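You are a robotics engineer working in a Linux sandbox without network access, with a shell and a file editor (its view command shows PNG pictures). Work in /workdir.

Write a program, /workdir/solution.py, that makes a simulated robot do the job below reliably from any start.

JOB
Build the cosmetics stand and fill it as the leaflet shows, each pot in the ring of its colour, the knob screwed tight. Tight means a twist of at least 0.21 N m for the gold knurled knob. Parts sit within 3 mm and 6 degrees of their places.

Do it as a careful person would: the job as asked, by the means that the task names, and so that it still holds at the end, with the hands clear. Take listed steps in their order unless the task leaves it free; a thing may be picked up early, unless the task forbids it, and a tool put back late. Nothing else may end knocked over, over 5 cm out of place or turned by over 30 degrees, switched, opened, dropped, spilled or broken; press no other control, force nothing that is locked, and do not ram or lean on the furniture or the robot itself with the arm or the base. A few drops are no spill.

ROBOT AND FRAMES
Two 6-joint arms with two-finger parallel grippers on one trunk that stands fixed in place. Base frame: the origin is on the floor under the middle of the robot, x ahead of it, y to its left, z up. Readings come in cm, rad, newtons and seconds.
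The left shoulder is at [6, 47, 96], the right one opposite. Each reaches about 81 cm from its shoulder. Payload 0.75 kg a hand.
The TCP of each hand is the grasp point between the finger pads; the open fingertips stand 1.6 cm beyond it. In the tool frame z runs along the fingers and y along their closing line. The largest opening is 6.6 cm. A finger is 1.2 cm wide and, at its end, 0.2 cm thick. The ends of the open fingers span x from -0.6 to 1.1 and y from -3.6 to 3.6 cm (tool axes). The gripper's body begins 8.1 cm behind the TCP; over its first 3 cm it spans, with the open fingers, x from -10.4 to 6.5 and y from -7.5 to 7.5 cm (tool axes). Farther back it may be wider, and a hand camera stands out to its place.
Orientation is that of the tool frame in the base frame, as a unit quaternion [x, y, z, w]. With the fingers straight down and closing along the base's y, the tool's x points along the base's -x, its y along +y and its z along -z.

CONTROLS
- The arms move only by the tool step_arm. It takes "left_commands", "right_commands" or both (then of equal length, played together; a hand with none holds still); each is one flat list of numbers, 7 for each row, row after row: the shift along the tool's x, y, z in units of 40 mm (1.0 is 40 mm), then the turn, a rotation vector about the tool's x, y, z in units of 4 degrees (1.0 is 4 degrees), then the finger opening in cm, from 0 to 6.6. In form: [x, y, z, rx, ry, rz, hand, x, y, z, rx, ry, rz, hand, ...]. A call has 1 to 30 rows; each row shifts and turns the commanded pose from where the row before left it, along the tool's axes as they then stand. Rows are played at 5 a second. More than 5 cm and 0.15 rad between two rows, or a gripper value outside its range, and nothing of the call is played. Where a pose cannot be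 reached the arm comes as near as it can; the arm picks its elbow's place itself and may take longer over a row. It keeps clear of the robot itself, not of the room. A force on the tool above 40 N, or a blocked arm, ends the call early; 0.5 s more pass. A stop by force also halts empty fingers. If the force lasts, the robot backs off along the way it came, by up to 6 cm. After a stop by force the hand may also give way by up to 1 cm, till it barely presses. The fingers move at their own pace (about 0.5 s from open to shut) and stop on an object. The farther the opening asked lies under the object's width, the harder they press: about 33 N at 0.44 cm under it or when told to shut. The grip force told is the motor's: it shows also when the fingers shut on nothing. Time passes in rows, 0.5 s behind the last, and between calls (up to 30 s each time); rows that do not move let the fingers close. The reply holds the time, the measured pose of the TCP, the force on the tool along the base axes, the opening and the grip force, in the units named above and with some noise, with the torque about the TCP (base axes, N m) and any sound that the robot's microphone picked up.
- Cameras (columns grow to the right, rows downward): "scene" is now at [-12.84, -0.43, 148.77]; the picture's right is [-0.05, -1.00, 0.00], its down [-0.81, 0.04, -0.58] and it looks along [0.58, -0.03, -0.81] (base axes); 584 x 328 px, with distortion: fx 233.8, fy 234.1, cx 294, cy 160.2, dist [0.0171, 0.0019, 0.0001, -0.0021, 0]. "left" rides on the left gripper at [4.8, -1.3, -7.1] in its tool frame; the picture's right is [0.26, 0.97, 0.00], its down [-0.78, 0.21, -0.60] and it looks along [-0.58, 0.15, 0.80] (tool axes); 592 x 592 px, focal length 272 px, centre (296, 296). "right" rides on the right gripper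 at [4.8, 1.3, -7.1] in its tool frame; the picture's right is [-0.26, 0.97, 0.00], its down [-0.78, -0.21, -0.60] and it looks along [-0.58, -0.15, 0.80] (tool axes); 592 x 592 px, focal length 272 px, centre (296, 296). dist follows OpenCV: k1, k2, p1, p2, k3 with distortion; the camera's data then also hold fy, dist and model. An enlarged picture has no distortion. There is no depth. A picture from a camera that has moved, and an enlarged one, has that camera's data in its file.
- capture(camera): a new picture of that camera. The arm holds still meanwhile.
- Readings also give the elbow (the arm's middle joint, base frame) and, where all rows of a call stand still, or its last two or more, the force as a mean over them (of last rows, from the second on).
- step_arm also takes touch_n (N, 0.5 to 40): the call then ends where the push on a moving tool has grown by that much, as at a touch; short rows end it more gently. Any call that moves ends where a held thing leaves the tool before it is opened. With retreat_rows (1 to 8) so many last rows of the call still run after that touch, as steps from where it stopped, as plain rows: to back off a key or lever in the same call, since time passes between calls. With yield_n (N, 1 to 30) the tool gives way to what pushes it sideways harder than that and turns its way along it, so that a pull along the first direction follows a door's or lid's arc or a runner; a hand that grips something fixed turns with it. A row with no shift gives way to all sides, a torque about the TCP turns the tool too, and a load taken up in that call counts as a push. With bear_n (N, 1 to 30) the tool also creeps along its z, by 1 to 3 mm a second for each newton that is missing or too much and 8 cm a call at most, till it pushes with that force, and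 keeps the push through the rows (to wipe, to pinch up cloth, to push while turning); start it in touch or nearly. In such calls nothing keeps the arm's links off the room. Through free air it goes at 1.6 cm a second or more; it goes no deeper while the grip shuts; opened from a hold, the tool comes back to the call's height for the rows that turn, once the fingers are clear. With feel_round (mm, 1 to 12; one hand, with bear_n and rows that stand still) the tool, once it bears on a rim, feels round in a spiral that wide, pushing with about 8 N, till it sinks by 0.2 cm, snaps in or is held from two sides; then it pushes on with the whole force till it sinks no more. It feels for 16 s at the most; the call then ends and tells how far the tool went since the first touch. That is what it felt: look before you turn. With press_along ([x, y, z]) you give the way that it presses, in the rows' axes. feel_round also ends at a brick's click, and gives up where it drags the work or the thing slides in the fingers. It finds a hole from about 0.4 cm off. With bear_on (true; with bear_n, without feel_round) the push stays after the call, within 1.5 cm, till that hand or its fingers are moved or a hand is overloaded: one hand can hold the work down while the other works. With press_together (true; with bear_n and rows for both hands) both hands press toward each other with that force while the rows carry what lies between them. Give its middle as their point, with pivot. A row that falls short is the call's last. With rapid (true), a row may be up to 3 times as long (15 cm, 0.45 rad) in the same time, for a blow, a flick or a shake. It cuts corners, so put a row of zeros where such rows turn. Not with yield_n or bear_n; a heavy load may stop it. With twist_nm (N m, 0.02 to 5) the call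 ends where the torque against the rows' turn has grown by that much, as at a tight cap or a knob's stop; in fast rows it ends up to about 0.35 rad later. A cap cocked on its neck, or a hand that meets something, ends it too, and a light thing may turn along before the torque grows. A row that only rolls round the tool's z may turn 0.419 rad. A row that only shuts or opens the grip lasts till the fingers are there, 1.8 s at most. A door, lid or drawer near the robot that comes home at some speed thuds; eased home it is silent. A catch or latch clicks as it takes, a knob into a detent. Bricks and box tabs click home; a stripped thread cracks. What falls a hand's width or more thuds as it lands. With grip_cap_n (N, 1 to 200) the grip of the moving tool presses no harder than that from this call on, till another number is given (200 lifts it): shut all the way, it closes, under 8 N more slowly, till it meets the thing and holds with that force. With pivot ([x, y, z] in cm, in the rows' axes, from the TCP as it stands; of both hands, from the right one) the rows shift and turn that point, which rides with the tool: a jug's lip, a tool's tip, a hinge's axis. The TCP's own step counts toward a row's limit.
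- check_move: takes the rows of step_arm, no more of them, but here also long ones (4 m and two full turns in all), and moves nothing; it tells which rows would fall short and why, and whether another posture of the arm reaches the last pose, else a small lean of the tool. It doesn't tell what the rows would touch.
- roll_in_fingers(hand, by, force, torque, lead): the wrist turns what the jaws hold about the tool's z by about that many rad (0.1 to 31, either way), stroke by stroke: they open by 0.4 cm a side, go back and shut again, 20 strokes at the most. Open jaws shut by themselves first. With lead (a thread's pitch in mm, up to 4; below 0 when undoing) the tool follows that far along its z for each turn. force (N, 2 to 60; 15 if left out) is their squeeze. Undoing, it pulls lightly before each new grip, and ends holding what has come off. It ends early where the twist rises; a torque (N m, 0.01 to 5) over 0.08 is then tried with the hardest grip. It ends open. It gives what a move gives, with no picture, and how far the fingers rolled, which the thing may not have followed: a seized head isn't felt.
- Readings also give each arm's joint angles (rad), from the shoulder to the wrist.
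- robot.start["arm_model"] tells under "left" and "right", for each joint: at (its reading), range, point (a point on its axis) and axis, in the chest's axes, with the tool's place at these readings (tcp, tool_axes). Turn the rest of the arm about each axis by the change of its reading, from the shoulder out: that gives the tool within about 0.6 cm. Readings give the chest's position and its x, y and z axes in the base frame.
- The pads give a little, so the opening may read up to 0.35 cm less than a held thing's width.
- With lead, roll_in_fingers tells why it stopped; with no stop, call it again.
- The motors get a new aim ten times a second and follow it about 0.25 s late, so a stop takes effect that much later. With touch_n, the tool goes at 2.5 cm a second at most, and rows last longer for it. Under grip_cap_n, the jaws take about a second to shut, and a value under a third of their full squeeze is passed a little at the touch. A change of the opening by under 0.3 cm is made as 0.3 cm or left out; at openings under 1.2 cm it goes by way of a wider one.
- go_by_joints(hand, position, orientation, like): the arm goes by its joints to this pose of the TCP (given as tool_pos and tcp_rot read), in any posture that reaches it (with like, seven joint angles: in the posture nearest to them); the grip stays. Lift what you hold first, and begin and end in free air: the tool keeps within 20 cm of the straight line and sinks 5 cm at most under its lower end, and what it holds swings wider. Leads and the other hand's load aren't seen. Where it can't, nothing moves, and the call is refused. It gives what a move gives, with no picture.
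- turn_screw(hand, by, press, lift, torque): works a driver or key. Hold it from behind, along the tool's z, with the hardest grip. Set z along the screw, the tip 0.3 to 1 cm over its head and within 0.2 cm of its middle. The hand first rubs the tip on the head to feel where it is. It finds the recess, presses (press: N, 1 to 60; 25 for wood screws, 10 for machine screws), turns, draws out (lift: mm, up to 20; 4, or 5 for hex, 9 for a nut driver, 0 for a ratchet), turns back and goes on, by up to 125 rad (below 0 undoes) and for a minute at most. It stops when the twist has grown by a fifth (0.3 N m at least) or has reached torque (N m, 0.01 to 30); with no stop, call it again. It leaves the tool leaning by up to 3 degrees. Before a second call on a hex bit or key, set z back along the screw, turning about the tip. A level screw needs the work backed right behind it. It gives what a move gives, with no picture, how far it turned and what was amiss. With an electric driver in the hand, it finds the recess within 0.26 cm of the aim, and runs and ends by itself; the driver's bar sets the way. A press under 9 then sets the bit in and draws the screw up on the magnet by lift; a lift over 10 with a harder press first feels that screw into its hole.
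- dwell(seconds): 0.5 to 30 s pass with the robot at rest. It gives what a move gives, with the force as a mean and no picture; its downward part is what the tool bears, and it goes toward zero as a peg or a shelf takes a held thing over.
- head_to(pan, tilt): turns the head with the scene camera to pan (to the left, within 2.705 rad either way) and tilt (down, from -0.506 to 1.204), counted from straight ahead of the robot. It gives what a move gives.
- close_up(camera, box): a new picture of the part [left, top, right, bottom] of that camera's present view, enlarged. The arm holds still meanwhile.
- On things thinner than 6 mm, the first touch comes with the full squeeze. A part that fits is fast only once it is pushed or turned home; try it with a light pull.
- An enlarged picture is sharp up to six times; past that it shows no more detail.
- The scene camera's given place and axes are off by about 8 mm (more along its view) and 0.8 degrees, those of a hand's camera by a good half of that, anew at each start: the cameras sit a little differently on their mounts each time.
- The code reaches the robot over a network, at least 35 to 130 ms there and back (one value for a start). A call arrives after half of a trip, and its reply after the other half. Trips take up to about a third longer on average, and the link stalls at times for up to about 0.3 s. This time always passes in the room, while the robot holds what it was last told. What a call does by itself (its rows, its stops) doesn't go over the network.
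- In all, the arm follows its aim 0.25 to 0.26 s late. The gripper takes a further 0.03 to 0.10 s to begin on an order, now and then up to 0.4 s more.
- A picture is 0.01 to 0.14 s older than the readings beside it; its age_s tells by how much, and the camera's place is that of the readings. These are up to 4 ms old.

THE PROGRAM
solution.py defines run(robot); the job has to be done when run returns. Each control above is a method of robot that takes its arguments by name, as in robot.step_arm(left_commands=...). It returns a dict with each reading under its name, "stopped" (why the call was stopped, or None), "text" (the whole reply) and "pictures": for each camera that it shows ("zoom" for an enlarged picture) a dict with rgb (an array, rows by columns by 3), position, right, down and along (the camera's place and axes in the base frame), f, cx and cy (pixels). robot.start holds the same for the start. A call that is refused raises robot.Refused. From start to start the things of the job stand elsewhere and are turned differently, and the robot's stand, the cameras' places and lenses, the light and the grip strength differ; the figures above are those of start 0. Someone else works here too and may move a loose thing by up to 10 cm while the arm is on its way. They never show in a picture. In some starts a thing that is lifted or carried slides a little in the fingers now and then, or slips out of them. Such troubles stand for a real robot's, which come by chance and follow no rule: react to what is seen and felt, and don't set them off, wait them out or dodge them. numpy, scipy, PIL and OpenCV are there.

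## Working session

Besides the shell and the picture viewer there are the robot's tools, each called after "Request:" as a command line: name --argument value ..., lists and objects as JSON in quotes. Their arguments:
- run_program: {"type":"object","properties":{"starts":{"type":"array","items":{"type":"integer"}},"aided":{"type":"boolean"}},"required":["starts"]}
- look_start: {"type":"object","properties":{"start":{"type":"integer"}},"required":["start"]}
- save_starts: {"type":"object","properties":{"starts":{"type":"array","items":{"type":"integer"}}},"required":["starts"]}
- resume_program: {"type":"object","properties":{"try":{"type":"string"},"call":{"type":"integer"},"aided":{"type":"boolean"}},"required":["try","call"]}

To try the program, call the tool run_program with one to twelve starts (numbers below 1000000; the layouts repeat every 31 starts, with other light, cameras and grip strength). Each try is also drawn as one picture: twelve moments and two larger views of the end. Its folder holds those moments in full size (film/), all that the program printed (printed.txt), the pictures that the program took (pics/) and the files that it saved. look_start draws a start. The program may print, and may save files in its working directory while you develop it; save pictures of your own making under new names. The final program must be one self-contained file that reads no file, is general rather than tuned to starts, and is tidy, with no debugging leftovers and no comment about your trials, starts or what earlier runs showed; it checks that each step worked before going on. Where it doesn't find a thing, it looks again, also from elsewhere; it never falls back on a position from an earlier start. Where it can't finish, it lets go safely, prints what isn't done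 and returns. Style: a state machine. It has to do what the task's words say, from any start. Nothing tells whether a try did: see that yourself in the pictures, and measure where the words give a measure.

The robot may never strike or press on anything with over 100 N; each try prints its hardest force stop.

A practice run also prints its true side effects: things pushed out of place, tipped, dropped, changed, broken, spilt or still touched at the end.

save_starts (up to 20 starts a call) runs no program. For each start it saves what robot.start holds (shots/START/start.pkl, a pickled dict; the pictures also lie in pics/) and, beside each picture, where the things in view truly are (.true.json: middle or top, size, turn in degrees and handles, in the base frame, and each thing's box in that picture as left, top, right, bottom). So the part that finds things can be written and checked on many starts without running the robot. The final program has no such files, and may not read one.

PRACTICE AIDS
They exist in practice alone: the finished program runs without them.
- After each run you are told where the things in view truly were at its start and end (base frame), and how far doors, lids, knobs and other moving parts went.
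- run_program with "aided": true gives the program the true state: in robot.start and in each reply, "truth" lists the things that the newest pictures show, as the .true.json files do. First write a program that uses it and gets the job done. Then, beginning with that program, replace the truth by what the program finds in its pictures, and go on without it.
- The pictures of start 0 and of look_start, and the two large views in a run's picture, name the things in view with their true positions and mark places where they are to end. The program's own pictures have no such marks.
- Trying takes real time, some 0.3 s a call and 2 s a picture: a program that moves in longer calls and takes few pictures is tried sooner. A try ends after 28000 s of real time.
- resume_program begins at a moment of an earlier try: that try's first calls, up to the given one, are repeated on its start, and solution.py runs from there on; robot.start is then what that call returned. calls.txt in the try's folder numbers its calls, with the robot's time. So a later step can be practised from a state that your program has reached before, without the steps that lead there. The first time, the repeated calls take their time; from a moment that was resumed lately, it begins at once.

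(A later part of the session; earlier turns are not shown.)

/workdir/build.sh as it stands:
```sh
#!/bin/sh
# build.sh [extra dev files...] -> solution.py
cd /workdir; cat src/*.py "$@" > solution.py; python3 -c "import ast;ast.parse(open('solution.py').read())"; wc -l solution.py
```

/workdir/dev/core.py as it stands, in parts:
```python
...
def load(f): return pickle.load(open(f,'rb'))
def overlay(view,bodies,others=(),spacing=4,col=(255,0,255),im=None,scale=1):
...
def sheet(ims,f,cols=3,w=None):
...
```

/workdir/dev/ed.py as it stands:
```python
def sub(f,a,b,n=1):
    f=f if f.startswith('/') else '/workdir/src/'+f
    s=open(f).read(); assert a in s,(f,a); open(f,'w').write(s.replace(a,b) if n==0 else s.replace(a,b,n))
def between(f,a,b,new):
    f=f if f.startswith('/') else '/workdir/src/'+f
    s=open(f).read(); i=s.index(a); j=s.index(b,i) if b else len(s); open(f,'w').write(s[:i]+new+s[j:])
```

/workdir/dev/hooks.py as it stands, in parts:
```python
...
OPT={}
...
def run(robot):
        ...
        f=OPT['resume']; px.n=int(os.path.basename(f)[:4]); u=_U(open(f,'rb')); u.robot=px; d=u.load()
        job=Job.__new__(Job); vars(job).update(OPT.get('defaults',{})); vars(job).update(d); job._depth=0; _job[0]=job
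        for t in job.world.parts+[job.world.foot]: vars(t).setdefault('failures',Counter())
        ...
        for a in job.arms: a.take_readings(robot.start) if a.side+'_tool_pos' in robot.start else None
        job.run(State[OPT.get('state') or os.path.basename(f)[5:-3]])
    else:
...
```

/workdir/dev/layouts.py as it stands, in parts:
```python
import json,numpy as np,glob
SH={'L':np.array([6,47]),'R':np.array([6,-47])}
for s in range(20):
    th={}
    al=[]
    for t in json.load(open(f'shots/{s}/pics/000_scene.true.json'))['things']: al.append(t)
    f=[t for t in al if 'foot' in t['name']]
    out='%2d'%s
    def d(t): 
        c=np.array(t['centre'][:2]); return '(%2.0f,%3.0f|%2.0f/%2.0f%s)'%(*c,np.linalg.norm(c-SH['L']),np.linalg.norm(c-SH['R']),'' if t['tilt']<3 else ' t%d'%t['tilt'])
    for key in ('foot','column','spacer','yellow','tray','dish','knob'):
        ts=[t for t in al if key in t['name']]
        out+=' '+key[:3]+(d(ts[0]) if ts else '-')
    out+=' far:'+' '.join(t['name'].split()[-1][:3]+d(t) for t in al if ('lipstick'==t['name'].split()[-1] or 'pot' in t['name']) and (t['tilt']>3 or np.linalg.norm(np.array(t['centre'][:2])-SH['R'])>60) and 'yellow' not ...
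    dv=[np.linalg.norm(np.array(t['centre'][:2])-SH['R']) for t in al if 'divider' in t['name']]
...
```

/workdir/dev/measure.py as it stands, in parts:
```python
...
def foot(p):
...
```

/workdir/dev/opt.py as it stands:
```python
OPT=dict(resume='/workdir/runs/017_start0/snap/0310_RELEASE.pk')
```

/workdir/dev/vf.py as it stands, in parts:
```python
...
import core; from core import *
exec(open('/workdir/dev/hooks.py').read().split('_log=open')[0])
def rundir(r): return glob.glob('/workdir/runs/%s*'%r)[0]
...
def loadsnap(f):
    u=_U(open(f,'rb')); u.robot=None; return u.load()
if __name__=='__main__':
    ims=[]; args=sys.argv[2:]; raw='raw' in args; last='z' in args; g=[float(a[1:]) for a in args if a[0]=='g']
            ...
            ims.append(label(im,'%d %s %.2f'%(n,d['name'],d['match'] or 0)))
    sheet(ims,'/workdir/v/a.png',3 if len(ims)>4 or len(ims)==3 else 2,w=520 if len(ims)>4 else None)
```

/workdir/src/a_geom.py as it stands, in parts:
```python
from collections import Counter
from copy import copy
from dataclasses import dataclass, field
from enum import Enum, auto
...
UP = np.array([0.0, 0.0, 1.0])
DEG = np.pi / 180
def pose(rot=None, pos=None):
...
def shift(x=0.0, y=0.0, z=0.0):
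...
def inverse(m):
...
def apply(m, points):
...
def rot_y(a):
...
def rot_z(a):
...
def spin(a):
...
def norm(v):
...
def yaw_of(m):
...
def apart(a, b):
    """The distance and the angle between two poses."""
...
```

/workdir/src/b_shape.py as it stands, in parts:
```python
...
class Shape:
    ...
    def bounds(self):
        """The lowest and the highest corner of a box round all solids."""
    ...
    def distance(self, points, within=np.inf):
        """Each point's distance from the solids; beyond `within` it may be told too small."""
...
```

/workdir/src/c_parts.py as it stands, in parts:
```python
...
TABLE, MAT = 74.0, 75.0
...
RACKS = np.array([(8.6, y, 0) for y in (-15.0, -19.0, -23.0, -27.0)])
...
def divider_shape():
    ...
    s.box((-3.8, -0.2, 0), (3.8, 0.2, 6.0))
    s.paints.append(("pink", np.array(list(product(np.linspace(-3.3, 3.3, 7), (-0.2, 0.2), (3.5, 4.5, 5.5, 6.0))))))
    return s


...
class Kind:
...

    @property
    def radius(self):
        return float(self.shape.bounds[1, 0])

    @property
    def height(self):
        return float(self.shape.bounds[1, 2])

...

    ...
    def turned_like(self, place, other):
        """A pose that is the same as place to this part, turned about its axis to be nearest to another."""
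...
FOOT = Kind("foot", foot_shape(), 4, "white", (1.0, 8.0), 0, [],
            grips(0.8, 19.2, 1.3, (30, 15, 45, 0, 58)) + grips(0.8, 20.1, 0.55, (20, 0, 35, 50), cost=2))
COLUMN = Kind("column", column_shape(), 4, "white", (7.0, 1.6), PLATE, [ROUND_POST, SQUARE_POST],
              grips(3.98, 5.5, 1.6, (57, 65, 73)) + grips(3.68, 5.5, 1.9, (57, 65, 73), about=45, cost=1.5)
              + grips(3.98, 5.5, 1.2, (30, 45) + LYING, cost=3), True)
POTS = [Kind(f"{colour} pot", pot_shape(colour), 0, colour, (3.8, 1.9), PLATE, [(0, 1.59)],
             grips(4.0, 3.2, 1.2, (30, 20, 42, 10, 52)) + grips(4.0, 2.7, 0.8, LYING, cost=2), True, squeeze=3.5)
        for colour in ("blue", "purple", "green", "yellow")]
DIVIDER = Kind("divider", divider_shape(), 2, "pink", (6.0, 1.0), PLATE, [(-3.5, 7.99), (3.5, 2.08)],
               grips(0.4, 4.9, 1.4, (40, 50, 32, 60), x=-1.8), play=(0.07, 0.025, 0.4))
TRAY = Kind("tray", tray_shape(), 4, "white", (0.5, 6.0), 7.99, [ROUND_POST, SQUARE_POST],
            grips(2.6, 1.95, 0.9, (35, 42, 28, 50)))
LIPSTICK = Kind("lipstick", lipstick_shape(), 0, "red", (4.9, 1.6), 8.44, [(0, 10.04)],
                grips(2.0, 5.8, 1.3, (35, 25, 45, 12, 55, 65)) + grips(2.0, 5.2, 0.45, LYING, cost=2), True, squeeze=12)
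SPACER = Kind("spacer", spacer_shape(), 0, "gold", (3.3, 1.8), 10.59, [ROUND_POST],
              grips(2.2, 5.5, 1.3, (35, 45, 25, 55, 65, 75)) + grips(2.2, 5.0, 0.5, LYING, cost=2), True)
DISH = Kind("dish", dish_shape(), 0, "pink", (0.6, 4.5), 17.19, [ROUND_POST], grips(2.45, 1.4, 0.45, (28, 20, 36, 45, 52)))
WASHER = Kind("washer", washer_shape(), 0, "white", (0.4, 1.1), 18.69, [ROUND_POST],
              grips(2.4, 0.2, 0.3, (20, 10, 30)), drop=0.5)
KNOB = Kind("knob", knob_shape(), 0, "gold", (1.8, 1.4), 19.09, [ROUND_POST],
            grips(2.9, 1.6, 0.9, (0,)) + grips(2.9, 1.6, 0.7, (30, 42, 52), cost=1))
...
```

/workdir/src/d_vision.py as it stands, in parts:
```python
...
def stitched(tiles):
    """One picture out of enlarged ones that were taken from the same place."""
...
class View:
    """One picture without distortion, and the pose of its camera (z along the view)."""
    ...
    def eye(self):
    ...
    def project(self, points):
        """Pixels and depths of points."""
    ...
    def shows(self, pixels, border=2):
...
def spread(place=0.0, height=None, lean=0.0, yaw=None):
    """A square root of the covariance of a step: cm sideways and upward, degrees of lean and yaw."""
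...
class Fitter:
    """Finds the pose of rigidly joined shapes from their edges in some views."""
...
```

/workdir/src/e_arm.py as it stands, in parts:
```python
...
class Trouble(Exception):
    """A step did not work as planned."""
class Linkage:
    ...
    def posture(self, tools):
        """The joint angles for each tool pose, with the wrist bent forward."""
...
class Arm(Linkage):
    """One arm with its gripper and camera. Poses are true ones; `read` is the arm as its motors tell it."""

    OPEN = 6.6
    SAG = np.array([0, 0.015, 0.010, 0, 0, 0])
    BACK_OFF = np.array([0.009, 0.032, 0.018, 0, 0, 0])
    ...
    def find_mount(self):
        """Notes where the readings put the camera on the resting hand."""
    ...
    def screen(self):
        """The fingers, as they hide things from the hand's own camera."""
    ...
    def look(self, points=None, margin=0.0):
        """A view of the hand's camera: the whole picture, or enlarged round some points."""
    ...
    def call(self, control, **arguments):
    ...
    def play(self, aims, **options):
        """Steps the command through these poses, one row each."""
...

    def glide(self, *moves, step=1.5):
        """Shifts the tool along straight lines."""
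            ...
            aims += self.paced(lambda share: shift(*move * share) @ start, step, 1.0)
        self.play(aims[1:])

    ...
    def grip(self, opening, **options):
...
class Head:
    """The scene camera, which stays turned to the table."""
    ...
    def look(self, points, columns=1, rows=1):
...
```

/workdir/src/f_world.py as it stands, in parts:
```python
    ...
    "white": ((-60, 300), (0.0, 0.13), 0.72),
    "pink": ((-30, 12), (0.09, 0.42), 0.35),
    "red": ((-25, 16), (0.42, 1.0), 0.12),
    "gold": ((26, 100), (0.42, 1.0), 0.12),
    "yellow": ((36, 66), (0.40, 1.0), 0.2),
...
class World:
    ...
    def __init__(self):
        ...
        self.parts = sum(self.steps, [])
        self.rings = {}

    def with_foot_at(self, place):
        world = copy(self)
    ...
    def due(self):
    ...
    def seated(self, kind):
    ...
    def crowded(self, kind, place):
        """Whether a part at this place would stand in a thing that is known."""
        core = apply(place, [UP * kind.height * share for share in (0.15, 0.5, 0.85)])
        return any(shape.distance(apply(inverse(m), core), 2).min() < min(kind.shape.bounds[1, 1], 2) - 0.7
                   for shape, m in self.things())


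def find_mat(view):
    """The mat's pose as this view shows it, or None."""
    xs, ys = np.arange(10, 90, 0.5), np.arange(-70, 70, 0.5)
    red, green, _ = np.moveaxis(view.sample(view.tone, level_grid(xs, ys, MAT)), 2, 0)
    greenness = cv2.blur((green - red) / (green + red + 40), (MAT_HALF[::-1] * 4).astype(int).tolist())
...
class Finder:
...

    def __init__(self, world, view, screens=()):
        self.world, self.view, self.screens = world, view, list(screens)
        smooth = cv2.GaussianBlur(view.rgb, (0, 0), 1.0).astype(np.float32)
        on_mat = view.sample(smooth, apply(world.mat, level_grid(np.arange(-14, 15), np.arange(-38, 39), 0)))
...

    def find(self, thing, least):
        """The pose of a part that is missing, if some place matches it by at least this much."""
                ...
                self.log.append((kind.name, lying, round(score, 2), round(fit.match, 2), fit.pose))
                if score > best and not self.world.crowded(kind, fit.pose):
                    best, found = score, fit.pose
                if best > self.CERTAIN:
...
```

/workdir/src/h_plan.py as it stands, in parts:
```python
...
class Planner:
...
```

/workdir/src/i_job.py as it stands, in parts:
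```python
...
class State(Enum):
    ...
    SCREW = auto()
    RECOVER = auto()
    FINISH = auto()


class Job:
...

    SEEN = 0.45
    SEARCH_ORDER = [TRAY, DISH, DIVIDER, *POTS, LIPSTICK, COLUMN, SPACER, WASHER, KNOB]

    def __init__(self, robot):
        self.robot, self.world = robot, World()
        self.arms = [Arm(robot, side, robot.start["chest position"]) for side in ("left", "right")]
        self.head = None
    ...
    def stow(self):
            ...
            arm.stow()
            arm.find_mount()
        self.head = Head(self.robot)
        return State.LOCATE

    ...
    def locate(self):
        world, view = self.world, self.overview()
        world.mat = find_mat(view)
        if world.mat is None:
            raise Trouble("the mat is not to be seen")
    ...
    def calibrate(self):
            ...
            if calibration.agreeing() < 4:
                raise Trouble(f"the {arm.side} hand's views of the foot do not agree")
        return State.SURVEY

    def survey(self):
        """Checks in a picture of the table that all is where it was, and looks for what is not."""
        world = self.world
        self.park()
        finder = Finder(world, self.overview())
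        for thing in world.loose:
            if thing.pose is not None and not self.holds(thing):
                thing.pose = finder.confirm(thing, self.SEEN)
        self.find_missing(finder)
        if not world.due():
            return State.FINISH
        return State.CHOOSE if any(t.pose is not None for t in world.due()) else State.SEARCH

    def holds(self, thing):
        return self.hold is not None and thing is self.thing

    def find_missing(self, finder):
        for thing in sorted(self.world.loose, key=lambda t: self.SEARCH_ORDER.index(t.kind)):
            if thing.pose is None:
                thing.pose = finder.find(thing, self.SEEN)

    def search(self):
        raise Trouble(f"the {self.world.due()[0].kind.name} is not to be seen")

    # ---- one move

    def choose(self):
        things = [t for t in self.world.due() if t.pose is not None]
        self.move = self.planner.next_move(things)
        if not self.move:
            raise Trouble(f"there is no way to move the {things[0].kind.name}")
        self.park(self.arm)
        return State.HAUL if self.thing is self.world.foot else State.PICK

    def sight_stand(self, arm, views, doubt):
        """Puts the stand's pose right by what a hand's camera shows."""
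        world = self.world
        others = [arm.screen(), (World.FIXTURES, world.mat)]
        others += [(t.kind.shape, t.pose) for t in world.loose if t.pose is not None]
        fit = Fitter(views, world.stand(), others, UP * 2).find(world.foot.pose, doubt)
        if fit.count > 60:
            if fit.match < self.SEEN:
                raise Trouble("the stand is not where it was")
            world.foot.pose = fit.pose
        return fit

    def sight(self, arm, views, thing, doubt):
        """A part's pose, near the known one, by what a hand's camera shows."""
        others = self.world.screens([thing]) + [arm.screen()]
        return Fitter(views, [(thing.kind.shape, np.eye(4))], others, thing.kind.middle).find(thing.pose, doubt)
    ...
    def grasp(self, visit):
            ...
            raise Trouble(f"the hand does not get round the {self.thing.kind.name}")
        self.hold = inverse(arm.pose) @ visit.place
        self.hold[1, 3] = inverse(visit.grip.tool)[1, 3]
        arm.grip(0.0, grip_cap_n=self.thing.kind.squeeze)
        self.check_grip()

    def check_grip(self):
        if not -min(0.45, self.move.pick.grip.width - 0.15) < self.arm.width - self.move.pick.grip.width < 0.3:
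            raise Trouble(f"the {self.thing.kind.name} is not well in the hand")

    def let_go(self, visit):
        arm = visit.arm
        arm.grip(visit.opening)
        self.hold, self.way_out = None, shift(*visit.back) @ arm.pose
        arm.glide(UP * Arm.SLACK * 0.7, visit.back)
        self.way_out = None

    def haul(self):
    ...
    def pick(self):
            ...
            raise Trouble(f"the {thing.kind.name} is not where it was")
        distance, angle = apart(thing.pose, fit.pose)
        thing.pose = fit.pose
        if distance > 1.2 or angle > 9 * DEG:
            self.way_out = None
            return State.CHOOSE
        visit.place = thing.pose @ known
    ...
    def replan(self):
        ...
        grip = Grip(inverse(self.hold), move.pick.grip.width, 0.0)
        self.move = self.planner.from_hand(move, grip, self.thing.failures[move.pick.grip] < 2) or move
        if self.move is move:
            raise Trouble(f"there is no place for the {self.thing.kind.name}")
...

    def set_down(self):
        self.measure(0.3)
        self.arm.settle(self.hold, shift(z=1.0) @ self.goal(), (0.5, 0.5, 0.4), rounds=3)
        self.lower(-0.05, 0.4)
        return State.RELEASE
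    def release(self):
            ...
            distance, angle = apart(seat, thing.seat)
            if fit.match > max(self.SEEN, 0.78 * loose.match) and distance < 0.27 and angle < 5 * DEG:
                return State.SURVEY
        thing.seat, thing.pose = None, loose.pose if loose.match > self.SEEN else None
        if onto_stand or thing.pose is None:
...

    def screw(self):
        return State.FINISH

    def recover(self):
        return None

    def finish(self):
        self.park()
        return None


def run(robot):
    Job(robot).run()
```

```bash
cd /workdir/dev && cat >> vf.py <<'E'
E
python - <<'E'
s=open('vf.py').read()
s=s.replace("if __name__","""import json
def loadpic(f):
    j=json.load(open(f[:-4]+'.json')); j['rgb']=cv2.imread(f)[...,::-1].copy(); return j
def overviews(r):
    fs=sorted(glob.glob(rundir(r)+'/pics/*_zoom.png'),key=lambda f:int(os.path.basename(f).split('_')[0])); out=[]; cur=[]
    for f in fs:
        j=json.load(open(f[:-4]+'.json'))
        if j['position'][2]>140:
            cur.append(f)
            if len(cur)==6: out.append(cur); cur=[]
    return out
def overview(fs,corr):
    v=View(stitched([loadpic(f) for f in fs])); v.pose=corr@v.pose; return v
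if __name__""")
open('vf.py','w').write(s)
E
cat ../runs/019_start0/pics/355_zoom.json | head -c 600; cat > p3.py <<'E'
from vf import *
d=loadsnap(rundir('017')+'/snap/0071_CHOOSE.pk'); W=d['world']
O=overviews('017'); print(len(O),O[1][0])
v=overview(O[1],d['head'].correction)
for t in W.parts: t.pose=None
F=Finder(W,v)
for th in sorted(W.loose,key=lambda t:Job.SEARCH_ORDER.index(t.kind)):
    Finder.log.clear(); th.pose=F.find(th,.45)
    print(th.kind.name,[(l[2],l[3],l[4][:2,3].round().astype(int).tolist()) for l in Finder.log][:9])
sheet([overlay(v,W.things(),spacing=5)],'/workdir/v/a.png',1)
E
python p3.py
```

```text
{"position": [-12.5, 0.0, 149.17], "right": [0.0, -1.0, 0.0], "down": [-0.7843, 0.0, -0.6204], "along": [0.6204, 0.0, -0.7843], "f": 1062.4, "cx": 875.0, "cy": 317.5, "age_s": 0.029}8 /workdir/runs/017_start0/pics/079_zoom.png
tray [(np.float64(0.75), 0.76, [64, 33]), (np.float64(0.44), 0.5, [64, 33]), (np.float64(0.35), 0.46, [64, 33]), (np.float64(0.32), 0.42, [64, 33]), (np.float64(0.42), 0.47, [64, 34]), (np.float64(0.37), 0.42, [64, 33]), (np.float64(0.33), 0.43, [64, 33]), (np.float64(0.73), 0.75, [64, 33]), (np.float64(0.76), 0.76, [64, 33])]
dish [(0.58, 0.58, [40, 36]), (0.52, 0.52, [40, 37]), (0.57, 0.57, [40, 36]), (0.52, 0.52, [40, 36]), (0.51, 0.51, [40, 36]), (0.53, 0.53, [40, 36]), (0.56, 0.56, [40, 36]), (0.57, 0.57, [40, 36])]
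divider [(np.float64(0.29), 0.9, [60, -14]), (np.float64(0.39), 0.87, [60, -18]), (np.float64(0.46), 0.71, [60, -22]), (np.float64(0.77), 0.88, [61, -26])]
divider [(np.float64(0.29), 0.9, [60, -14]), (np.float64(0.39), 0.87, [60, -18]), (np.float64(0.46), 0.71, [60, -22]), (np.float64(0.0), 0.0, [61, -26]), (0.4, 0.4, [40, 35]), (0.55, 0.55, [39, 37]), (0.39, 0.39, [37, 36]), (0.34, 0.34, [37, 38]), (0.36, 0.36, [40, 35])]
divider [(np.float64(0.29), 0.9, [60, -14]), (np.float64(0.39), 0.87, [60, -18]), (np.float64(0.46), 0.71, [60, -22]), (np.float64(0.0), 0.0, [61, -26]), (0.45, 0.45, [40, 35]), (0.4, 0.4, [37, 36]), (np.float64(0.36), 0.36, [36, 37]), (0.6, 0.6, [39, 37]), (0.37, 0.37, [36, 36])]
divider [(np.float64(0.29), 0.9, [60, -14]), (np.float64(0.39), 0.87, [60, -18]), (np.float64(0.46), 0.71, [60, -22]), (np.float64(0.0), 0.0, [61, -26]), (0.45, 0.45, [40, 35]), (0.4, 0.4, [37, 36]), (np.float64(0.36), 0.36, [36, 37]), (np.float64(0.32), 0.73, [39, 37]), (0.37, 0.37, [36, 36])]
blue pot [(0.78, 0.78, [41, -33])]
purple pot [(0.75, 0.75, [51, -29]), (0.75, 0.75, [51, -29]), (0.75, 0.75, [51, -29]), (0.74, 0.74, [51, -29])]
green pot [(np.float64(0.66), 0.73, [43, -44]), (np.float64(0.66), 0.73, [43, -44]), (np.float64(0.67), 0.74, [43, -44]), (np.float64(0.66), 0.74, [43, -44])]
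yellow pot [(0.47, 0.67, [38, 1]), (0.59, 0.59, [39, 1]), (0.72, 0.72, [37, 1]), (np.float64(0.49), 0.59, [38, 1]), (np.float64(0.21), 0.47, [37, 1]), (np.float64(0.46), 0.48, [37, 1]), (np.float64(0.12), 0.2, [59, -38]), (np.float64(0.0), 0.24, [60, -40]), (np.float64(-0.03), 0.25, [59, -39])]
lipstick [(np.float64(0.79), 0.86, [35, -23])]
lipstick [(0.89, 0.89, [63, -42])]
lipstick [(np.float64(0.34), 0.96, [63, -41]), (np.float64(0.7), 0.9, [54, -22]), (np.float64(0.67), 0.88, [43, -22]), (np.float64(0.7), 0.9, [54, -22]), (np.float64(0.05), 0.24, [64, -42]), (np.float64(0.0), 0.0, [63, -41]), (np.float64(0.0), 0.0, [35, -24]), (np.float64(0.68), 0.89, [43, -22]), (np.float64(0.54), 0.7, [35, -24])]
lipstick [(np.float64(0.34), 0.96, [63, -41]), (np.float64(0.67), 0.88, [43, -22]), (np.float64(0.04), 0.24, [64, -42]), (np.float64(0.0), 0.0, [35, -24]), (np.float64(0.09), 0.91, [54, -22]), (np.float64(0.68), 0.89, [43, -22]), (np.float64(0.0), 0.0, [63, -41]), (np.float64(0.05), 0.37, [55, -22]), (np.float64(0.54), 0.7, [35, -24])]
column [(0.5, 0.5, [34, -12]), (0.77, 0.77, [34, -11])]
spacer [(np.float64(0.66), 0.89, [54, -12]), (np.float64(0.66), 0.89, [54, -12]), (np.float64(0.29), 0.43, [56, -12]), (np.float64(-0.07), 0.24, [38, 10]), (np.float64(0.12), 0.2, [37, 10]), (np.float64(0.02), 0.15, [66, 1]), (np.float64(-0.18), 0.17, [67, 2]), (np.float64(0.12), 0.22, [35, 1]), (np.float64(0.16), 0.24, [38, 1])]
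washer [(0.81, 0.81, [50, 17])]
knob [(np.float64(0.52), 0.62, [39, 10]), (np.float64(0.52), 0.89, [39, 10]), (np.float64(0.7), 0.89, [38, 10]), (np.float64(0.28), 0.4, [62, -42]), (np.float64(0.03), 0.28, [66, 0]), (np.float64(-0.17), 0.27, [67, 0]), (np.float64(0.02), 0.15, [66, 0]), (np.float64(-0.17), 0.25, [69, 0]), (np.float64(0.03), 0.24, [70, 0])]
```

```bash
cd /workdir/dev && cat >> p3.py <<'E'
px=v.project(apply(W.mat,RACKS))[0]; lo=(px.min(0)-70).astype(int); hi=(px.max(0)+70).astype(int)
c=lambda im: cv2.resize(im[lo[1]:hi[1],lo[0]:hi[0]],None,fx=2,fy=2,interpolation=cv2.INTER_NEAREST)
m=np.repeat((F.mask('pink')*255).astype(np.uint8)[...,None],3,2)
sheet([c(v.rgb),c(m)],'/workdir/v/a.png',2)
for k in range(4):
    p=apply(W.holders(DIVIDER)[k],[(0,0.2,5),(0,0.2,3.5),(0,0,6),(-3.8,0,4)]); u=v.project(p)[0].round().astype(int); print(F.hsv[u[:,1],u[:,0]].round(2).tolist())
E
python p3.py | tail -4
```

```text
[[20.31999969482422, 0.12999999523162842, 0.5699999928474426], [25.6299991607666, 0.10000000149011612, 0.5199999809265137], [-54.70000076293945, 0.019999999552965164, 0.8100000023841858], [44.130001068115234, 0.14000000059604645, 0.25999999046325684]]
[[19.389999389648438, 0.14000000059604645, 0.46000000834465027], [27.059999465942383, 0.10000000149011612, 0.4099999964237213], [-50.56999969482422, 0.03999999910593033, 0.8199999928474426], [21.739999771118164, 0.15000000596046448, 0.27000001072883606]]
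[[11.239999771118164, 0.15000000596046448, 0.4699999988079071], [25.350000381469727, 0.12999999523162842, 0.4000000059604645], [-21.65999984741211, 0.05000000074505806, 0.8199999928474426], [-7.559999942779541, 0.7799999713897705, 0.6800000071525574]]
[[7.960000038146973, 0.1599999964237213, 0.4699999988079071], [13.529999732971191, 0.14000000059604645, 0.4099999964237213], [-14.779999732971191, 0.05999999865889549, 0.8100000023841858], [17.510000228881836, 0.14000000059604645, 0.3100000023841858]]
```

View /workdir/v/a.png

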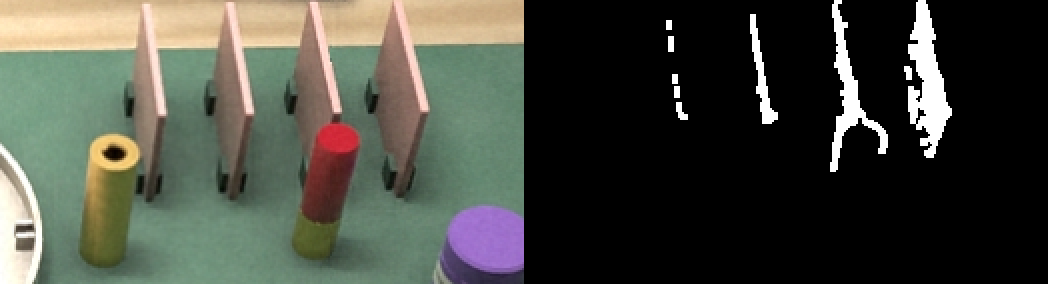

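```bash
cd /workdir/dev && python - <<'E'
from ed import *
sub('f_world.py','''    "pink": ((-30, 12), (0.09, 0.42), 0.35),
''','''    "pink": ((-30, 12), (0.09, 0.42), 0.35),
    "pale": ((-60, 50), (0.0, 0.42), 0.25),
''')
sub('c_parts.py','s.paints.append(("pink", np','s.paints.append(("pale", np')
between('f_world.py','        core = apply(place, [UP * kind.height','\n\ndef find_mat','''        core = apply(place, [UP * kind.height * share for share in (0.15, 0.5, 0.85)])
        for other in self.loose:
            if other.pose is not None:
                gap = norm(apply(other.pose, UP * other.kind.height / 2) - core[1])
                if gap < max(0.7 * (kind.half_width + other.kind.half_width), 1.5):
                    return True
        return any(shape.distance(apply(inverse(m), core), 2).min() < max(min(kind.half_width, 2) - 0.7, -0.1)
                   for shape, m in self.things())
''')
sub('c_parts.py','''    @property
    def height(self):''','''    @property
    def half_width(self):
        return float(self.shape.bounds[1, 1])

    @property
    def height(self):''')
sub('/workdir/dev/hooks.py',"        job.run(State[","        if OPT.get('patch'): OPT['patch'](job)\n        job.run(State[")
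E
python p3.py | grep divider; python tfind.py 2 8 9 10 15 17 19
```

```text
divider [(np.float64(0.89), 0.9, [60, -14])]
divider [(0.87, 0.87, [60, -18])]
divider [(0.71, 0.71, [60, -22]), (0.88, 0.88, [61, -26])]
divider [(0.71, 0.71, [60, -22]), (0.66, 0.66, [61, -22]), (0.55, 0.55, [60, -22]), (0.67, 0.67, [65, -22]), (0.58, 0.58, [61, -22]), (np.float64(0.38), 0.38, [62, -23]), (0.33, 0.33, [64, -24]), (np.float64(0.17), 0.35, [61, -25]), (np.float64(0.39), 0.48, [58, -22])]
2 4s foot 0.80/0.00 e0.05 0.2s; tray 0.80/0.00 e0.11 0.1s; dish 0.58/0.00 e-1.00 0.5s; divide 0.89/0.00 e0.10 0.1s; divide 0.86/0.00 e0.08 0.1s; divide 0.88/0.00 e0.08 0.1s; divide 0.86/0.00 e0.08 0.1s; blue p 0.73/0.22 e0.18 0.2s; purple 0.75/0.00 e0.16 0.1s; green  0.69/0.30 e0.17 t90 0.7s; yellow 0.71/0.31 e0.09 t17 0.4s; lipsti 0.89/0.00 e0.17 0.1s; lipsti 0.91/0.74 e0.16 0.1s; lipsti 0.80/0.80 e0.14 0.2s; lipsti 0.89/0.25 e0.14 t89 0.5s; column 0.79/0.00 e0.08 0.1s; spacer 0.75/0.24 e0.03 0.3s; washer 0.85/0.00 e-1.00 0.1s; knob 0.90/0.00 e-1.00 0.1s
8 4s foot 0.78/0.00 e0.05 0.2s; tray 0.81/0.00 e0.07 t7 0.1s; dish 0.66/0.39 e-1.00 t9 0.6s; divide 0.89/0.00 e0.04 0.1s; divide 0.86/0.00 e0.04 0.1s; divide 0.79/0.00 e0.05 0.1s; divide 0.89/0.00 e0.03 0.1s; blue p 0.65/0.39 e0.11 0.6s; purple 0.79/0.00 e0.24 t15 0.1s; green  0.71/0.21 e0.10 0.2s; yellow 0.66/0.44 e0.09 0.5s; lipsti 0.92/0.00 e0.09 0.1s; lipsti 0.92/0.00 e0.06 0.1s; lipsti 0.76/0.76 e0.10 0.1s; lipsti 0.87/0.87 e0.04 0.3s; column 0.90/0.00 e0.05 0.2s; spacer 0.92/0.00 e0.08 0.1s; washer 0.86/0.00 e-1.00 0.1s; knob 0.92/0.00 e-1.00 0.1s
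9 8s foot 0.76/0.33 e0.05 2.4s; tray 0.76/0.30 e0.08 1.5s; dish 0.58/0.26 e-1.00 0.7s; divide 0.88/0.00 e0.15 0.1s; divide 0.87/0.00 e0.15 0.1s; divide 0.87/0.00 e0.18 0.1s; divide 0.87/0.00 e0.14 0.1s; blue p 0.69/0.00 e0.07 0.1s; purple 0.69/0.00 e0.03 0.1s; green  0.73/0.00 e0.06 0.1s; yellow 0.73/0.30 e0.16 0.5s; lipsti 0.89/0.00 e0.09 0.0s; lipsti 0.82/0.82 e0.07 0.2s; lipsti 0.88/0.69 e0.17 t90 0.4s; lipsti 0.68/0.68 e0.18 t89 0.6s; column 0.90/0.00 e0.11 0.1s; spacer 0.73/0.19 e0.10 0.3s; washer 0.81/0.00 e-1.00 0.1s; knob 0.83/0.00 e-1.00 0.1s
10 3s foot 0.78/0.00 e0.05 0.2s; tray 0.83/0.00 e0.08 t7 0.1s; dish 0.57/0.30 e-1.00 0.3s; divide 0.91/0.00 e0.10 0.1s; divide 0.90/0.00 e0.07 0.1s; divide 0.89/0.00 e0.07 0.1s; divide 0.92/0.00 e0.06 0.1s; blue p 0.70/0.33 e0.16 0.1s; purple 0.58/0.55 e0.09 t89 0.6s; green  0.60/0.30 e0.09 t90 0.5s; yellow 0.76/0.23 e0.38 t11 0.4s; lipsti 0.89/0.00 e0.13 0.1s; lipsti 0.81/0.00 e0.08 0.0s; lipsti 0.83/0.00 e1.60 0.1s; lipsti 0.81/0.00 e0.08 0.1s; column 0.83/0.00 e0.07 0.2s; spacer 0.79/0.65 e0.06 0.1s; washer 0.87/0.00 e-1.00 0.1s; knob 0.84/0.65 e-1.00 0.1s
15 6s foot 0.75/0.27 e0.05 2.1s; tray 0.76/0.00 e0.15 0.4s; dish 0.67/0.00 e-1.00 t5 0.6s; divide 0.86/0.00 e0.21 0.1s; divide 0.85/0.00 e0.18 0.1s; divide 0.87/0.00 e0.18 0.1s; divide 0.85/0.00 e0.26 0.1s; blue pot MISSING [np.float64(0.37)]; purple 0.72/0.00 e0.20 0.1s; green  0.68/0.13 e0.10 0.1s; yellow 0.65/0.33 e0.02 0.7s; lipsti 0.79/0.72 e0.22 0.1s; lipsti 0.76/0.72 e0.21 0.1s; lipsti 0.72/0.66 e0.22 0.2s; lipsti 0.66/0.44 e0.12 0.8s; column 0.79/0.00 e0.05 0.2s; spacer 0.79/0.52 e0.13 0.1s; washer 0.78/0.00 e-1.00 0.1s; knob 0.81/0.00 e-1.00 0.1s
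17 4s foot 0.77/0.00 e0.05 0.3s; tray 0.76/0.00 e0.03 0.1s; dish 0.69/0.25 e-1.00 t4 0.5s; divide 0.88/0.00 e0.10 0.1s; divide 0.90/0.00 e0.09 0.1s; divide 0.88/0.00 e0.09 0.1s; divide 0.86/0.00 e0.12 0.1s; blue p 0.61/0.38 e0.10 0.5s; purple 0.74/0.00 e0.05 0.1s; green  0.67/0.47 e0.05 0.2s; yellow 0.70/0.24 e0.05 t19 0.5s; lipsti 0.94/0.00 e0.06 0.1s; lipsti 0.75/0.73 e0.04 0.2s; lipsti 0.81/0.81 e0.01 0.2s; lipsti 0.72/0.27 e0.04 0.2s; column 0.78/0.00 e0.01 0.2s; spacer 0.57/0.54 e5.38 t89 0.8s; washer 0.87/0.00 e-1.00 0.1s; knob 0.90/0.00 e-1.00 0.1s
19 4s foot 0.79/0.00 e0.05 0.1s; tray 0.80/0.00 e0.02 0.1s; dish 0.61/0.22 e-1.00 0.6s; divide 0.87/0.00 e0.08 0.1s; divide 0.92/0.00 e0.05 0.1s; divide 0.87/0.00 e0.08 0.1s; divide 0.91/0.00 e0.07 0.1s; blue p 0.78/0.00 e0.14 0.1s; purple 0.79/0.58 e0.13 0.1s; green  0.78/0.00 e0.09 0.1s; yellow 0.63/0.30 e0.18 t20 1.0s; lipsti 0.73/0.72 e0.07 0.2s; lipsti 0.72/0.70 e0.07 0.2s; lipsti 0.70/0.06 e0.07 0.1s; lipsti 0.85/0.72 e0.12 t89 0.5s; column 0.79/0.00 e0.02 0.2s; spacer 0.93/0.00 e0.02 0.1s; washer 0.83/0.00 e-1.00 0.1s; knob 0.74/0.27 e-1.00 0.3s
```

```bash
cd /workdir/dev && python - <<'E'
from ed import *
# ---- world / finder
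sub('f_world.py','''        self.rings = {}
''','''        self.rings = {}
        self.mirages = []     # kinds and poses that the scene camera has shown, and a closer look has not
''')
sub('f_world.py','''    def __init__(self, world, view, screens=()):
        self.world, self.view, self.screens = world, view, list(screens)
''','''    def __init__(self, world, view, screens=(), mirages=()):
        self.world, self.view, self.screens, self.mirages = world, view, list(screens), mirages
''')
sub('f_world.py','''                if score > best and not self.world.crowded(kind, fit.pose):
''','''                if score > best and not self.world.crowded(kind, fit.pose) and not self.is_mirage(kind, fit.pose):
''')
sub('f_world.py','''    def find(self, thing, least):''','''    def stand(self, least):
        """The stand's pose: the known one if the view agrees with it, else the best one round about, or None."""
        world, known = self.world, self.world.foot.pose
        fitter = Fitter([self.view], world.stand(), world.screens([world.foot]) + self.screens, UP * 2)
        best = fitter.find(known, spread(0.5, 0.2, 0.3, 4))
        for x, y in sorted(product(np.arange(-12, 13, 3), repeat=2), key=norm):
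            if best.match > self.SURE:
                break
            fit = fitter.find(shift(x, y) @ known, spread(1.2, 0.2, 0.3, 15))
            if fit.match > best.match + 0.03:
                best = fit
        distance, angle = apart(known, best.pose)
        if best.match < least:
            return None
        if distance < 0.9 and angle < 5 * DEG:
            return known
        return FOOT.turned_like(pose(rot_z(yaw_of(best.pose)), (*best.pose[:2, 3], MAT)), known)

    def is_mirage(self, kind, place):
        return any(other is kind and norm((place - seen)[:3, 3]) < 1.2 and place[:3, 2] @ seen[:3, 2] > 0.9
                   for other, seen in self.mirages)

    def find(self, thing, least):''')

# ---- job
sub('i_job.py','''    RECOVER = auto()
''','''    RECOVER = auto()
    GIVE_UP = auto()
''')
between('i_job.py','    SEEN = 0.45','    @property\n    def planner','''    SEEN = 0.45           # the least share of a thing's edges that a picture has to show
    PATIENCE = 12         # troubles and moves that may pass with no part getting onto the stand
    SEARCH_ORDER = [TRAY, DISH, DIVIDER, *POTS, LIPSTICK, COLUMN, SPACER, WASHER, KNOB]

    def __init__(self, robot):
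        self.robot, self.world = robot, World()
        self.arms = [Arm(robot, side, robot.start["chest position"]) for side in ("left", "right")]
        self.head = None
        self.calibrated = False
        self.move = None          # the move that is under way
        self.hold = None          # the pose of its thing in the tool's frame, while it is held
        self.way_out = None       # a tool pose straight toward which the working arm gets clear
        self.failed = None        # the state in which the last trouble came
        self.setbacks = 0

    def run(self, state=State.STOW):
        while state:
            try:
                state = getattr(self, state.name.lower())()
            except Trouble as trouble:
                print(f"{state.name.lower()}: {trouble}")
                if state is State.GIVE_UP:
                    break
                self.failed, self.setbacks = state, self.setbacks + 1
                state = State.RECOVER if self.setbacks < self.PATIENCE + 5 else State.GIVE_UP
        missing = Counter(thing.kind.name for thing in self.world.loose)
        print("not done: " + ", ".join(f"{count} x {name}" for name, count in missing.items()) if missing else "done")

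''')
sub('i_job.py','''            arm.find_mount()
        self.head = Head(self.robot)
''','''            arm.find_mount()
''')
sub('i_job.py','''        world, view = self.world, self.overview()
        world.mat = find_mat(view)
''','''        self.head = Head(self.robot, pan=0.1 * (0, 1, -1)[self.setbacks % 3])
        world, view = self.world, self.overview()
        world.foot.pose, world.mat = None, find_mat(view)
''')
sub('e_arm.py','''    def __init__(self, robot):
        self.robot, self.correction = robot, np.eye(4)
        robot.head_to(pan=0.0, tilt=0.9)''','''    def __init__(self, robot, pan):
        self.robot, self.correction = robot, np.eye(4)
        robot.head_to(pan=pan, tilt=0.9)''')
sub('i_job.py','''views of the foot do not agree")
        return State.SURVEY''','''views of the foot do not agree")
        self.calibrated = True
        return State.SURVEY''')
between('i_job.py','    def survey(self):','    def sight_stand','''    def survey(self):
        """Checks in a picture of the table that all is where it was, and looks for what is not."""
        world = self.world
        self.park()
        finder = Finder(world, self.overview(), mirages=world.mirages)
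        stand = finder.stand(self.SEEN)
        if stand is None:
            raise Trouble("the stand is not to be seen")
        if stand is not world.foot.pose and not any(world.seated(pot) for pot in POTS):
            world.foot.pose = stand
            world.rings = finder.ring_colours()
        world.foot.pose = stand
        if self.hold is not None:
            self.thing.pose = self.held
        for thing in world.loose:
            if thing.pose is not None and not self.holds(thing):
                thing.pose = finder.confirm(thing, self.SEEN)
        self.find_missing(finder)
        if self.hold is not None:
            return State.REPLAN
        if not world.due() or self.setbacks > self.PATIENCE:
            return State.FINISH
        return State.CHOOSE if self.ready() else State.SEARCH

    def holds(self, thing):
        return self.hold is not None and thing is self.thing

    def ready(self):
        """The parts that are due and whose places are known."""
        return [thing for thing in self.world.due() if thing.pose is not None]

    def find_missing(self, finder):
        for thing in sorted(self.world.loose, key=lambda t: self.SEARCH_ORDER.index(t.kind)):
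            if thing.pose is None:
                thing.pose = finder.find(thing, self.SEEN)

    def search(self):
        """Looks over the table with the hands' cameras till a part that is due shows."""
        for radius, arm in product((27, 47), self.arms):
            self.park(arm)
            for waist in np.array([-0.2, -0.65, -1.05]) * arm.hand:
                tool = arm.base @ spin(waist) @ pose(rot_y(np.pi - 0.3), (radius, 0, 8))
                if self.planner.route(arm, arm.joints, arm.posture(tool), Arm.OPEN):
                    arm.opening = Arm.OPEN
                    self.go(arm, arm.posture(tool))
                    self.find_missing(Finder(self.world, arm.look(), [arm.screen()]))
                    if self.ready():
                        return State.CHOOSE
        self.setbacks += 3
        raise Trouble(f"the {self.world.due()[0].kind.name} is not to be seen")

    def doubt(self, thing):
        """Forgets where a part was seen."""
        self.world.mirages.append((thing.kind, thing.pose))
        thing.pose = None

    # ---- one move

    def choose(self):
        things = self.ready()
        self.move = self.planner.next_move(things)
        if not self.move:
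            for thing in things:
                self.doubt(thing)
            raise Trouble(f"there is no way to move the {things[0].kind.name}")
        self.setbacks += not self.move.onto_stand
        self.park(self.arm)
        return State.HAUL if self.thing is self.world.foot else State.PICK

''')
between('i_job.py',"        self.hold = inverse(arm.pose) @ visit.place",'    def let_go','''        hold = inverse(arm.pose) @ visit.place
        hold[1, 3] = inverse(visit.grip.tool)[1, 3]
        arm.grip(0.0, grip_cap_n=self.thing.kind.squeeze)
        if not max(-0.45, Arm.EMPTY - visit.grip.width) < arm.width - visit.grip.width < 0.3:
            raise Trouble(f"the {self.thing.kind.name} is not well in the hand")
        self.hold = hold

    @property
    def has_slipped(self):
        return self.arm.width < max(Arm.EMPTY, 0.3 * self.move.pick.grip.width)

    def check_grip(self):
        if self.has_slipped:
            raise Trouble(f"the {self.thing.kind.name} has slipped out")

''')
sub('e_arm.py','''    OPEN = 6.6
''','''    OPEN, EMPTY = 6.6, 0.15
''')
between('i_job.py',"        if fit.match < self.SEEN:\n            thing.pose = None","        distance, angle = apart(thing.pose, fit.pose)",'''        if fit.match < self.SEEN:
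            self.doubt(thing)
            thing.pose = Finder(self.world, arm.look(), [arm.screen()]).find(thing, self.SEEN + 0.1)
            if thing.pose is None:
                raise Trouble(f"the {thing.kind.name} is not where it was")
            self.way_out, self.setbacks = None, self.setbacks + 1
            return State.CHOOSE
''')
sub('i_job.py','''        self.move = self.planner.from_hand(move, grip, self.thing.failures[move.pick.grip] < 2) or move
''','''        may_seat = self.thing.failures[move.pick.grip] % 2 == 1 or not self.thing.failures[move.pick.grip]
        self.move = self.planner.from_hand(move, grip, may_seat and self.setbacks <= self.PATIENCE) or move
''')
sub('i_job.py','''    def set_down(self):
        self.measure(0.3)
''','''    def set_down(self):
        with suppress(Trouble):
            self.measure(0.3)
''')
sub('a_geom.py','from copy import copy\n','from contextlib import suppress\nfrom copy import copy\n')
sub('i_job.py','''distance < 0.27 and angle < 5 * DEG:
''','''distance < 0.27 and angle < 5 * DEG:
                self.setbacks = 0
''')
between('i_job.py','    def screw(self):','\n\ndef run','''    def screw(self):
        return None

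    # ---- when a step has not worked

    def recover(self):
        """Gets the working hand clear, with the part if it still has it."""
        for arm in self.arms:
            arm.call("dwell", seconds=0.5)
        if not self.calibrated:
            return State.STOW
        if self.failed in (State.HAUL, State.PICK, State.CARRY, State.INSERT, State.RELEASE, State.SCREW):
            self.thing.failures[self.move.pick.grip] += 1
        if self.hold is not None and self.thing is self.world.foot:
            self.bring_down((self.world.foot.pose @ self.move.pick.grip.tool)[2, 3])
            self.let_go(self.move.put)
        elif self.hold is not None and self.has_slipped:
            if self.failed is State.INSERT:
                return State.RELEASE
            self.hold = self.thing.pose = None
        if self.way_out is not None:
            way_out, self.way_out = self.way_out, None
            if self.hold is None:
                self.arm.grip(self.move.pick.opening)
            self.arm.glide((way_out - self.arm.pose)[:3, 3] + UP * Arm.SLACK, step=1.0)
        return State.SURVEY

    def give_up(self):
        """Lets what is still in a hand down till it stands, before the hand opens."""
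        if self.hold is not None:
            self.bring_down(TABLE, 120)
            self.arm.grip(min(self.arm.width + 1.5, Arm.OPEN))
            self.hold = None
            self.arm.glide(UP * 15)
        self.park()

    def finish(self):
        self.park()
''')
E
sed -n '/def bring_down/,/def pick/p' ../src/i_job.py
```

```text
    def bring_down(self, height):
        """Lowers the hand to a height, or till its load stands."""
        arm = self.arm
        arm.glide(-UP * (0.5 * Arm.SLACK + max(arm.pose[2, 3] - height - 0.5, 0)), step=0.5)
        for _ in range(8):
            before = arm.pose[2, 3]
            if before < height + 0.1:
                return
            arm.glide(-UP * 0.4, step=0.3)
            if before - arm.pose[2, 3] < 0.15 and before < height + 0.8:
                return

    def pick(self):
```

```bash
cd /workdir/dev && python - <<'E'
from ed import *
between('i_job.py',"        may_seat = self.thing.failures","        if self.move is move","""        may_seat = self.thing.failures[move.pick.grip] < 2 and self.setbacks <= self.PATIENCE
        self.move = self.planner.from_hand(move, grip, may_seat) or move
""")
sub('i_job.py',"""            self.bring_down(TABLE, 120)
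""","""            with suppress(Trouble):
                self.arm.glide(UP * (TABLE - self.arm.pose[2, 3]), touch_n=6)
""")
sub('e_arm.py',"def glide(self, *moves, step=1.5):","def glide(self, *moves, step=1.5, **options):")
sub('e_arm.py',"        self.play(aims[1:])","        self.play(aims[1:], **options)")
between('i_job.py',"    def run(self, state","        missing = Counter",'''    def run(self, state=State.STOW):
        while state:
            if self.setbacks > self.PATIENCE + 5:
                state = State.GIVE_UP
            try:
                state = getattr(self, state.name.lower())()
            except Trouble as trouble:
                print(f"{state.name.lower()}: {trouble}")
                self.failed, self.setbacks = state, self.setbacks + 1
                state = None if state is State.GIVE_UP else State.RECOVER
''')
sub('i_job.py',"""        if distance > 1.2 or angle > 9 * DEG:
            self.way_out = None
""","""        if distance > 1.2 or angle > 9 * DEG:
            self.way_out, self.setbacks = None, self.setbacks + 1
""")
sub('/workdir/dev/hooks.py',"job=Job.__new__(Job); vars(job).update(OPT.get('defaults',{})); vars(job).update(d)","job=Job.__new__(Job); vars(job).update(dict(calibrated=True,failed=None,setbacks=0)); vars(job).update(d); vars(job.world).setdefault('mirages',[])")
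E
cat > opt.py <<'E'
def _patch(job):
    for t in job.world.loose:
        if t.kind is DIVIDER: t.pose=None
OPT=dict(resume='/workdir/runs/019_start0/snap/0314_SURVEY.pk',patch=_patch,stop=lambda j,s: s is State.SCREW or j.setbacks>4)
E
cd ..; ./build.sh dev/hooks.py; tail -15 runs/019_start0/calls.txt | cut -c1-100
```

```text
2339 solution.py
307 436.4 s step_arm
308 437.5 s step_arm
309 439.3 s step_arm
310 440.3 s step_arm
311 441.4 s step_arm
312 443.6 s step_arm
313 443.7 s capture
314 443.9 s close_up
315 448.4 s step_arm
316 448.6 s close_up
317 448.7 s close_up
318 448.8 s close_up
319 449.0 s close_up
320 449.1 s close_up
321 449.3 s close_up
```

Request:
resume_program --try "019_start0" --call 314

```text
start 0: the program ran to its end; ended at 645 s after 128 calls; force stops 0; side effects: none; picture: runs/020_start0/film.png
truly, at the start (base frame, cm): cream stand foot middle [53.0, 0.8, 85.3], turned -90.0 degrees; grooved cream column middle [33.5, -10.9, 77.5], turned -56.0 degrees; small green pot middle [42.1, -43.9, 76.1], turned -174.0 degrees; pink divider middle [60.0, -14.2, 78.0], turned 0.0 degrees; red lipstick middle [34.4, -23.0, 77.6], turned -51.0 degrees; small blue pot middle [39.8, -32.1, 77.1], turned -166.0 degrees; pink divider middle [60.0, -18.2, 78.0], turned 0.0 degrees; red lipstick middle [53.4, -21.6, 78.6], turned 158.0 degrees; small yellow pot middle [37.0, 1.3, 77.1], turned 24.0 degrees; pink divider middle [60.0, -22.2, 78.0], turned 0.0 degrees; red lipstick middle [62.3, -41.4, 77.6], turned 100.0 degrees; small purple pot middle [50.0, -28.5, 77.1], turned -101.0 degrees; pink divider middle [60.0, -26.2, 78.0], turned 0.0 degrees; red lipstick middle [42.0, -21.3, 78.6], turned -35.0 degrees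; cream lipstick tray middle [64.0, 33.4, 76.3], turned 35.0 degrees; gold spacer middle [53.3, -11.7, 78.3], turned -80.0 degrees
truly, at the end (base frame, cm): cream stand foot middle [44.1, -0.5, 85.3], turned 110.0 degrees; grooved cream column middle [44.1, -0.5, 79.5], turned -72.0 degrees; small green pot middle [38.9, 1.9, 78.1], turned 15.0 degrees; pink divider middle [39.0, -2.4, 79.0], turned 21.0 degrees; red lipstick middle [34.4, -23.0, 77.6], turned -51.0 degrees; small blue pot middle [41.8, -5.7, 78.1], turned -25.0 degrees; pink divider middle [60.0, -18.2, 78.0], turned 0.0 degrees; red lipstick middle [51.6, -33.8, 78.6], turned 142.0 degrees; small yellow pot middle [49.3, -2.9, 78.1], turned -121.0 degrees; pink divider middle [60.0, -22.2, 78.0], turned 0.0 degrees; red lipstick middle [62.3, -41.4, 77.6], turned 100.0 degrees; small purple pot middle [46.5, 4.6, 78.1], turned 100.0 degrees; pink divider middle [42.3, 4.5, 79.0], turned -70.0 degrees; red lipstick middle [42.0, -21.3, 78.6], turned -35.0 degrees; cream lipstick tray middle [64.0, 33.4, 76.3], turned 35.0 degrees; gold spacer middle [53.3, -11.7, 78.3], turned -80.0 degrees
survey: the stand is not to be seen
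survey: the stand is not to be seen
survey: the stand is not to be seen
not done: 2 x divider, 1 x tray, 4 x lipstick, 1 x spacer, 1 x dish, 1 x washer, 1 x knob
```

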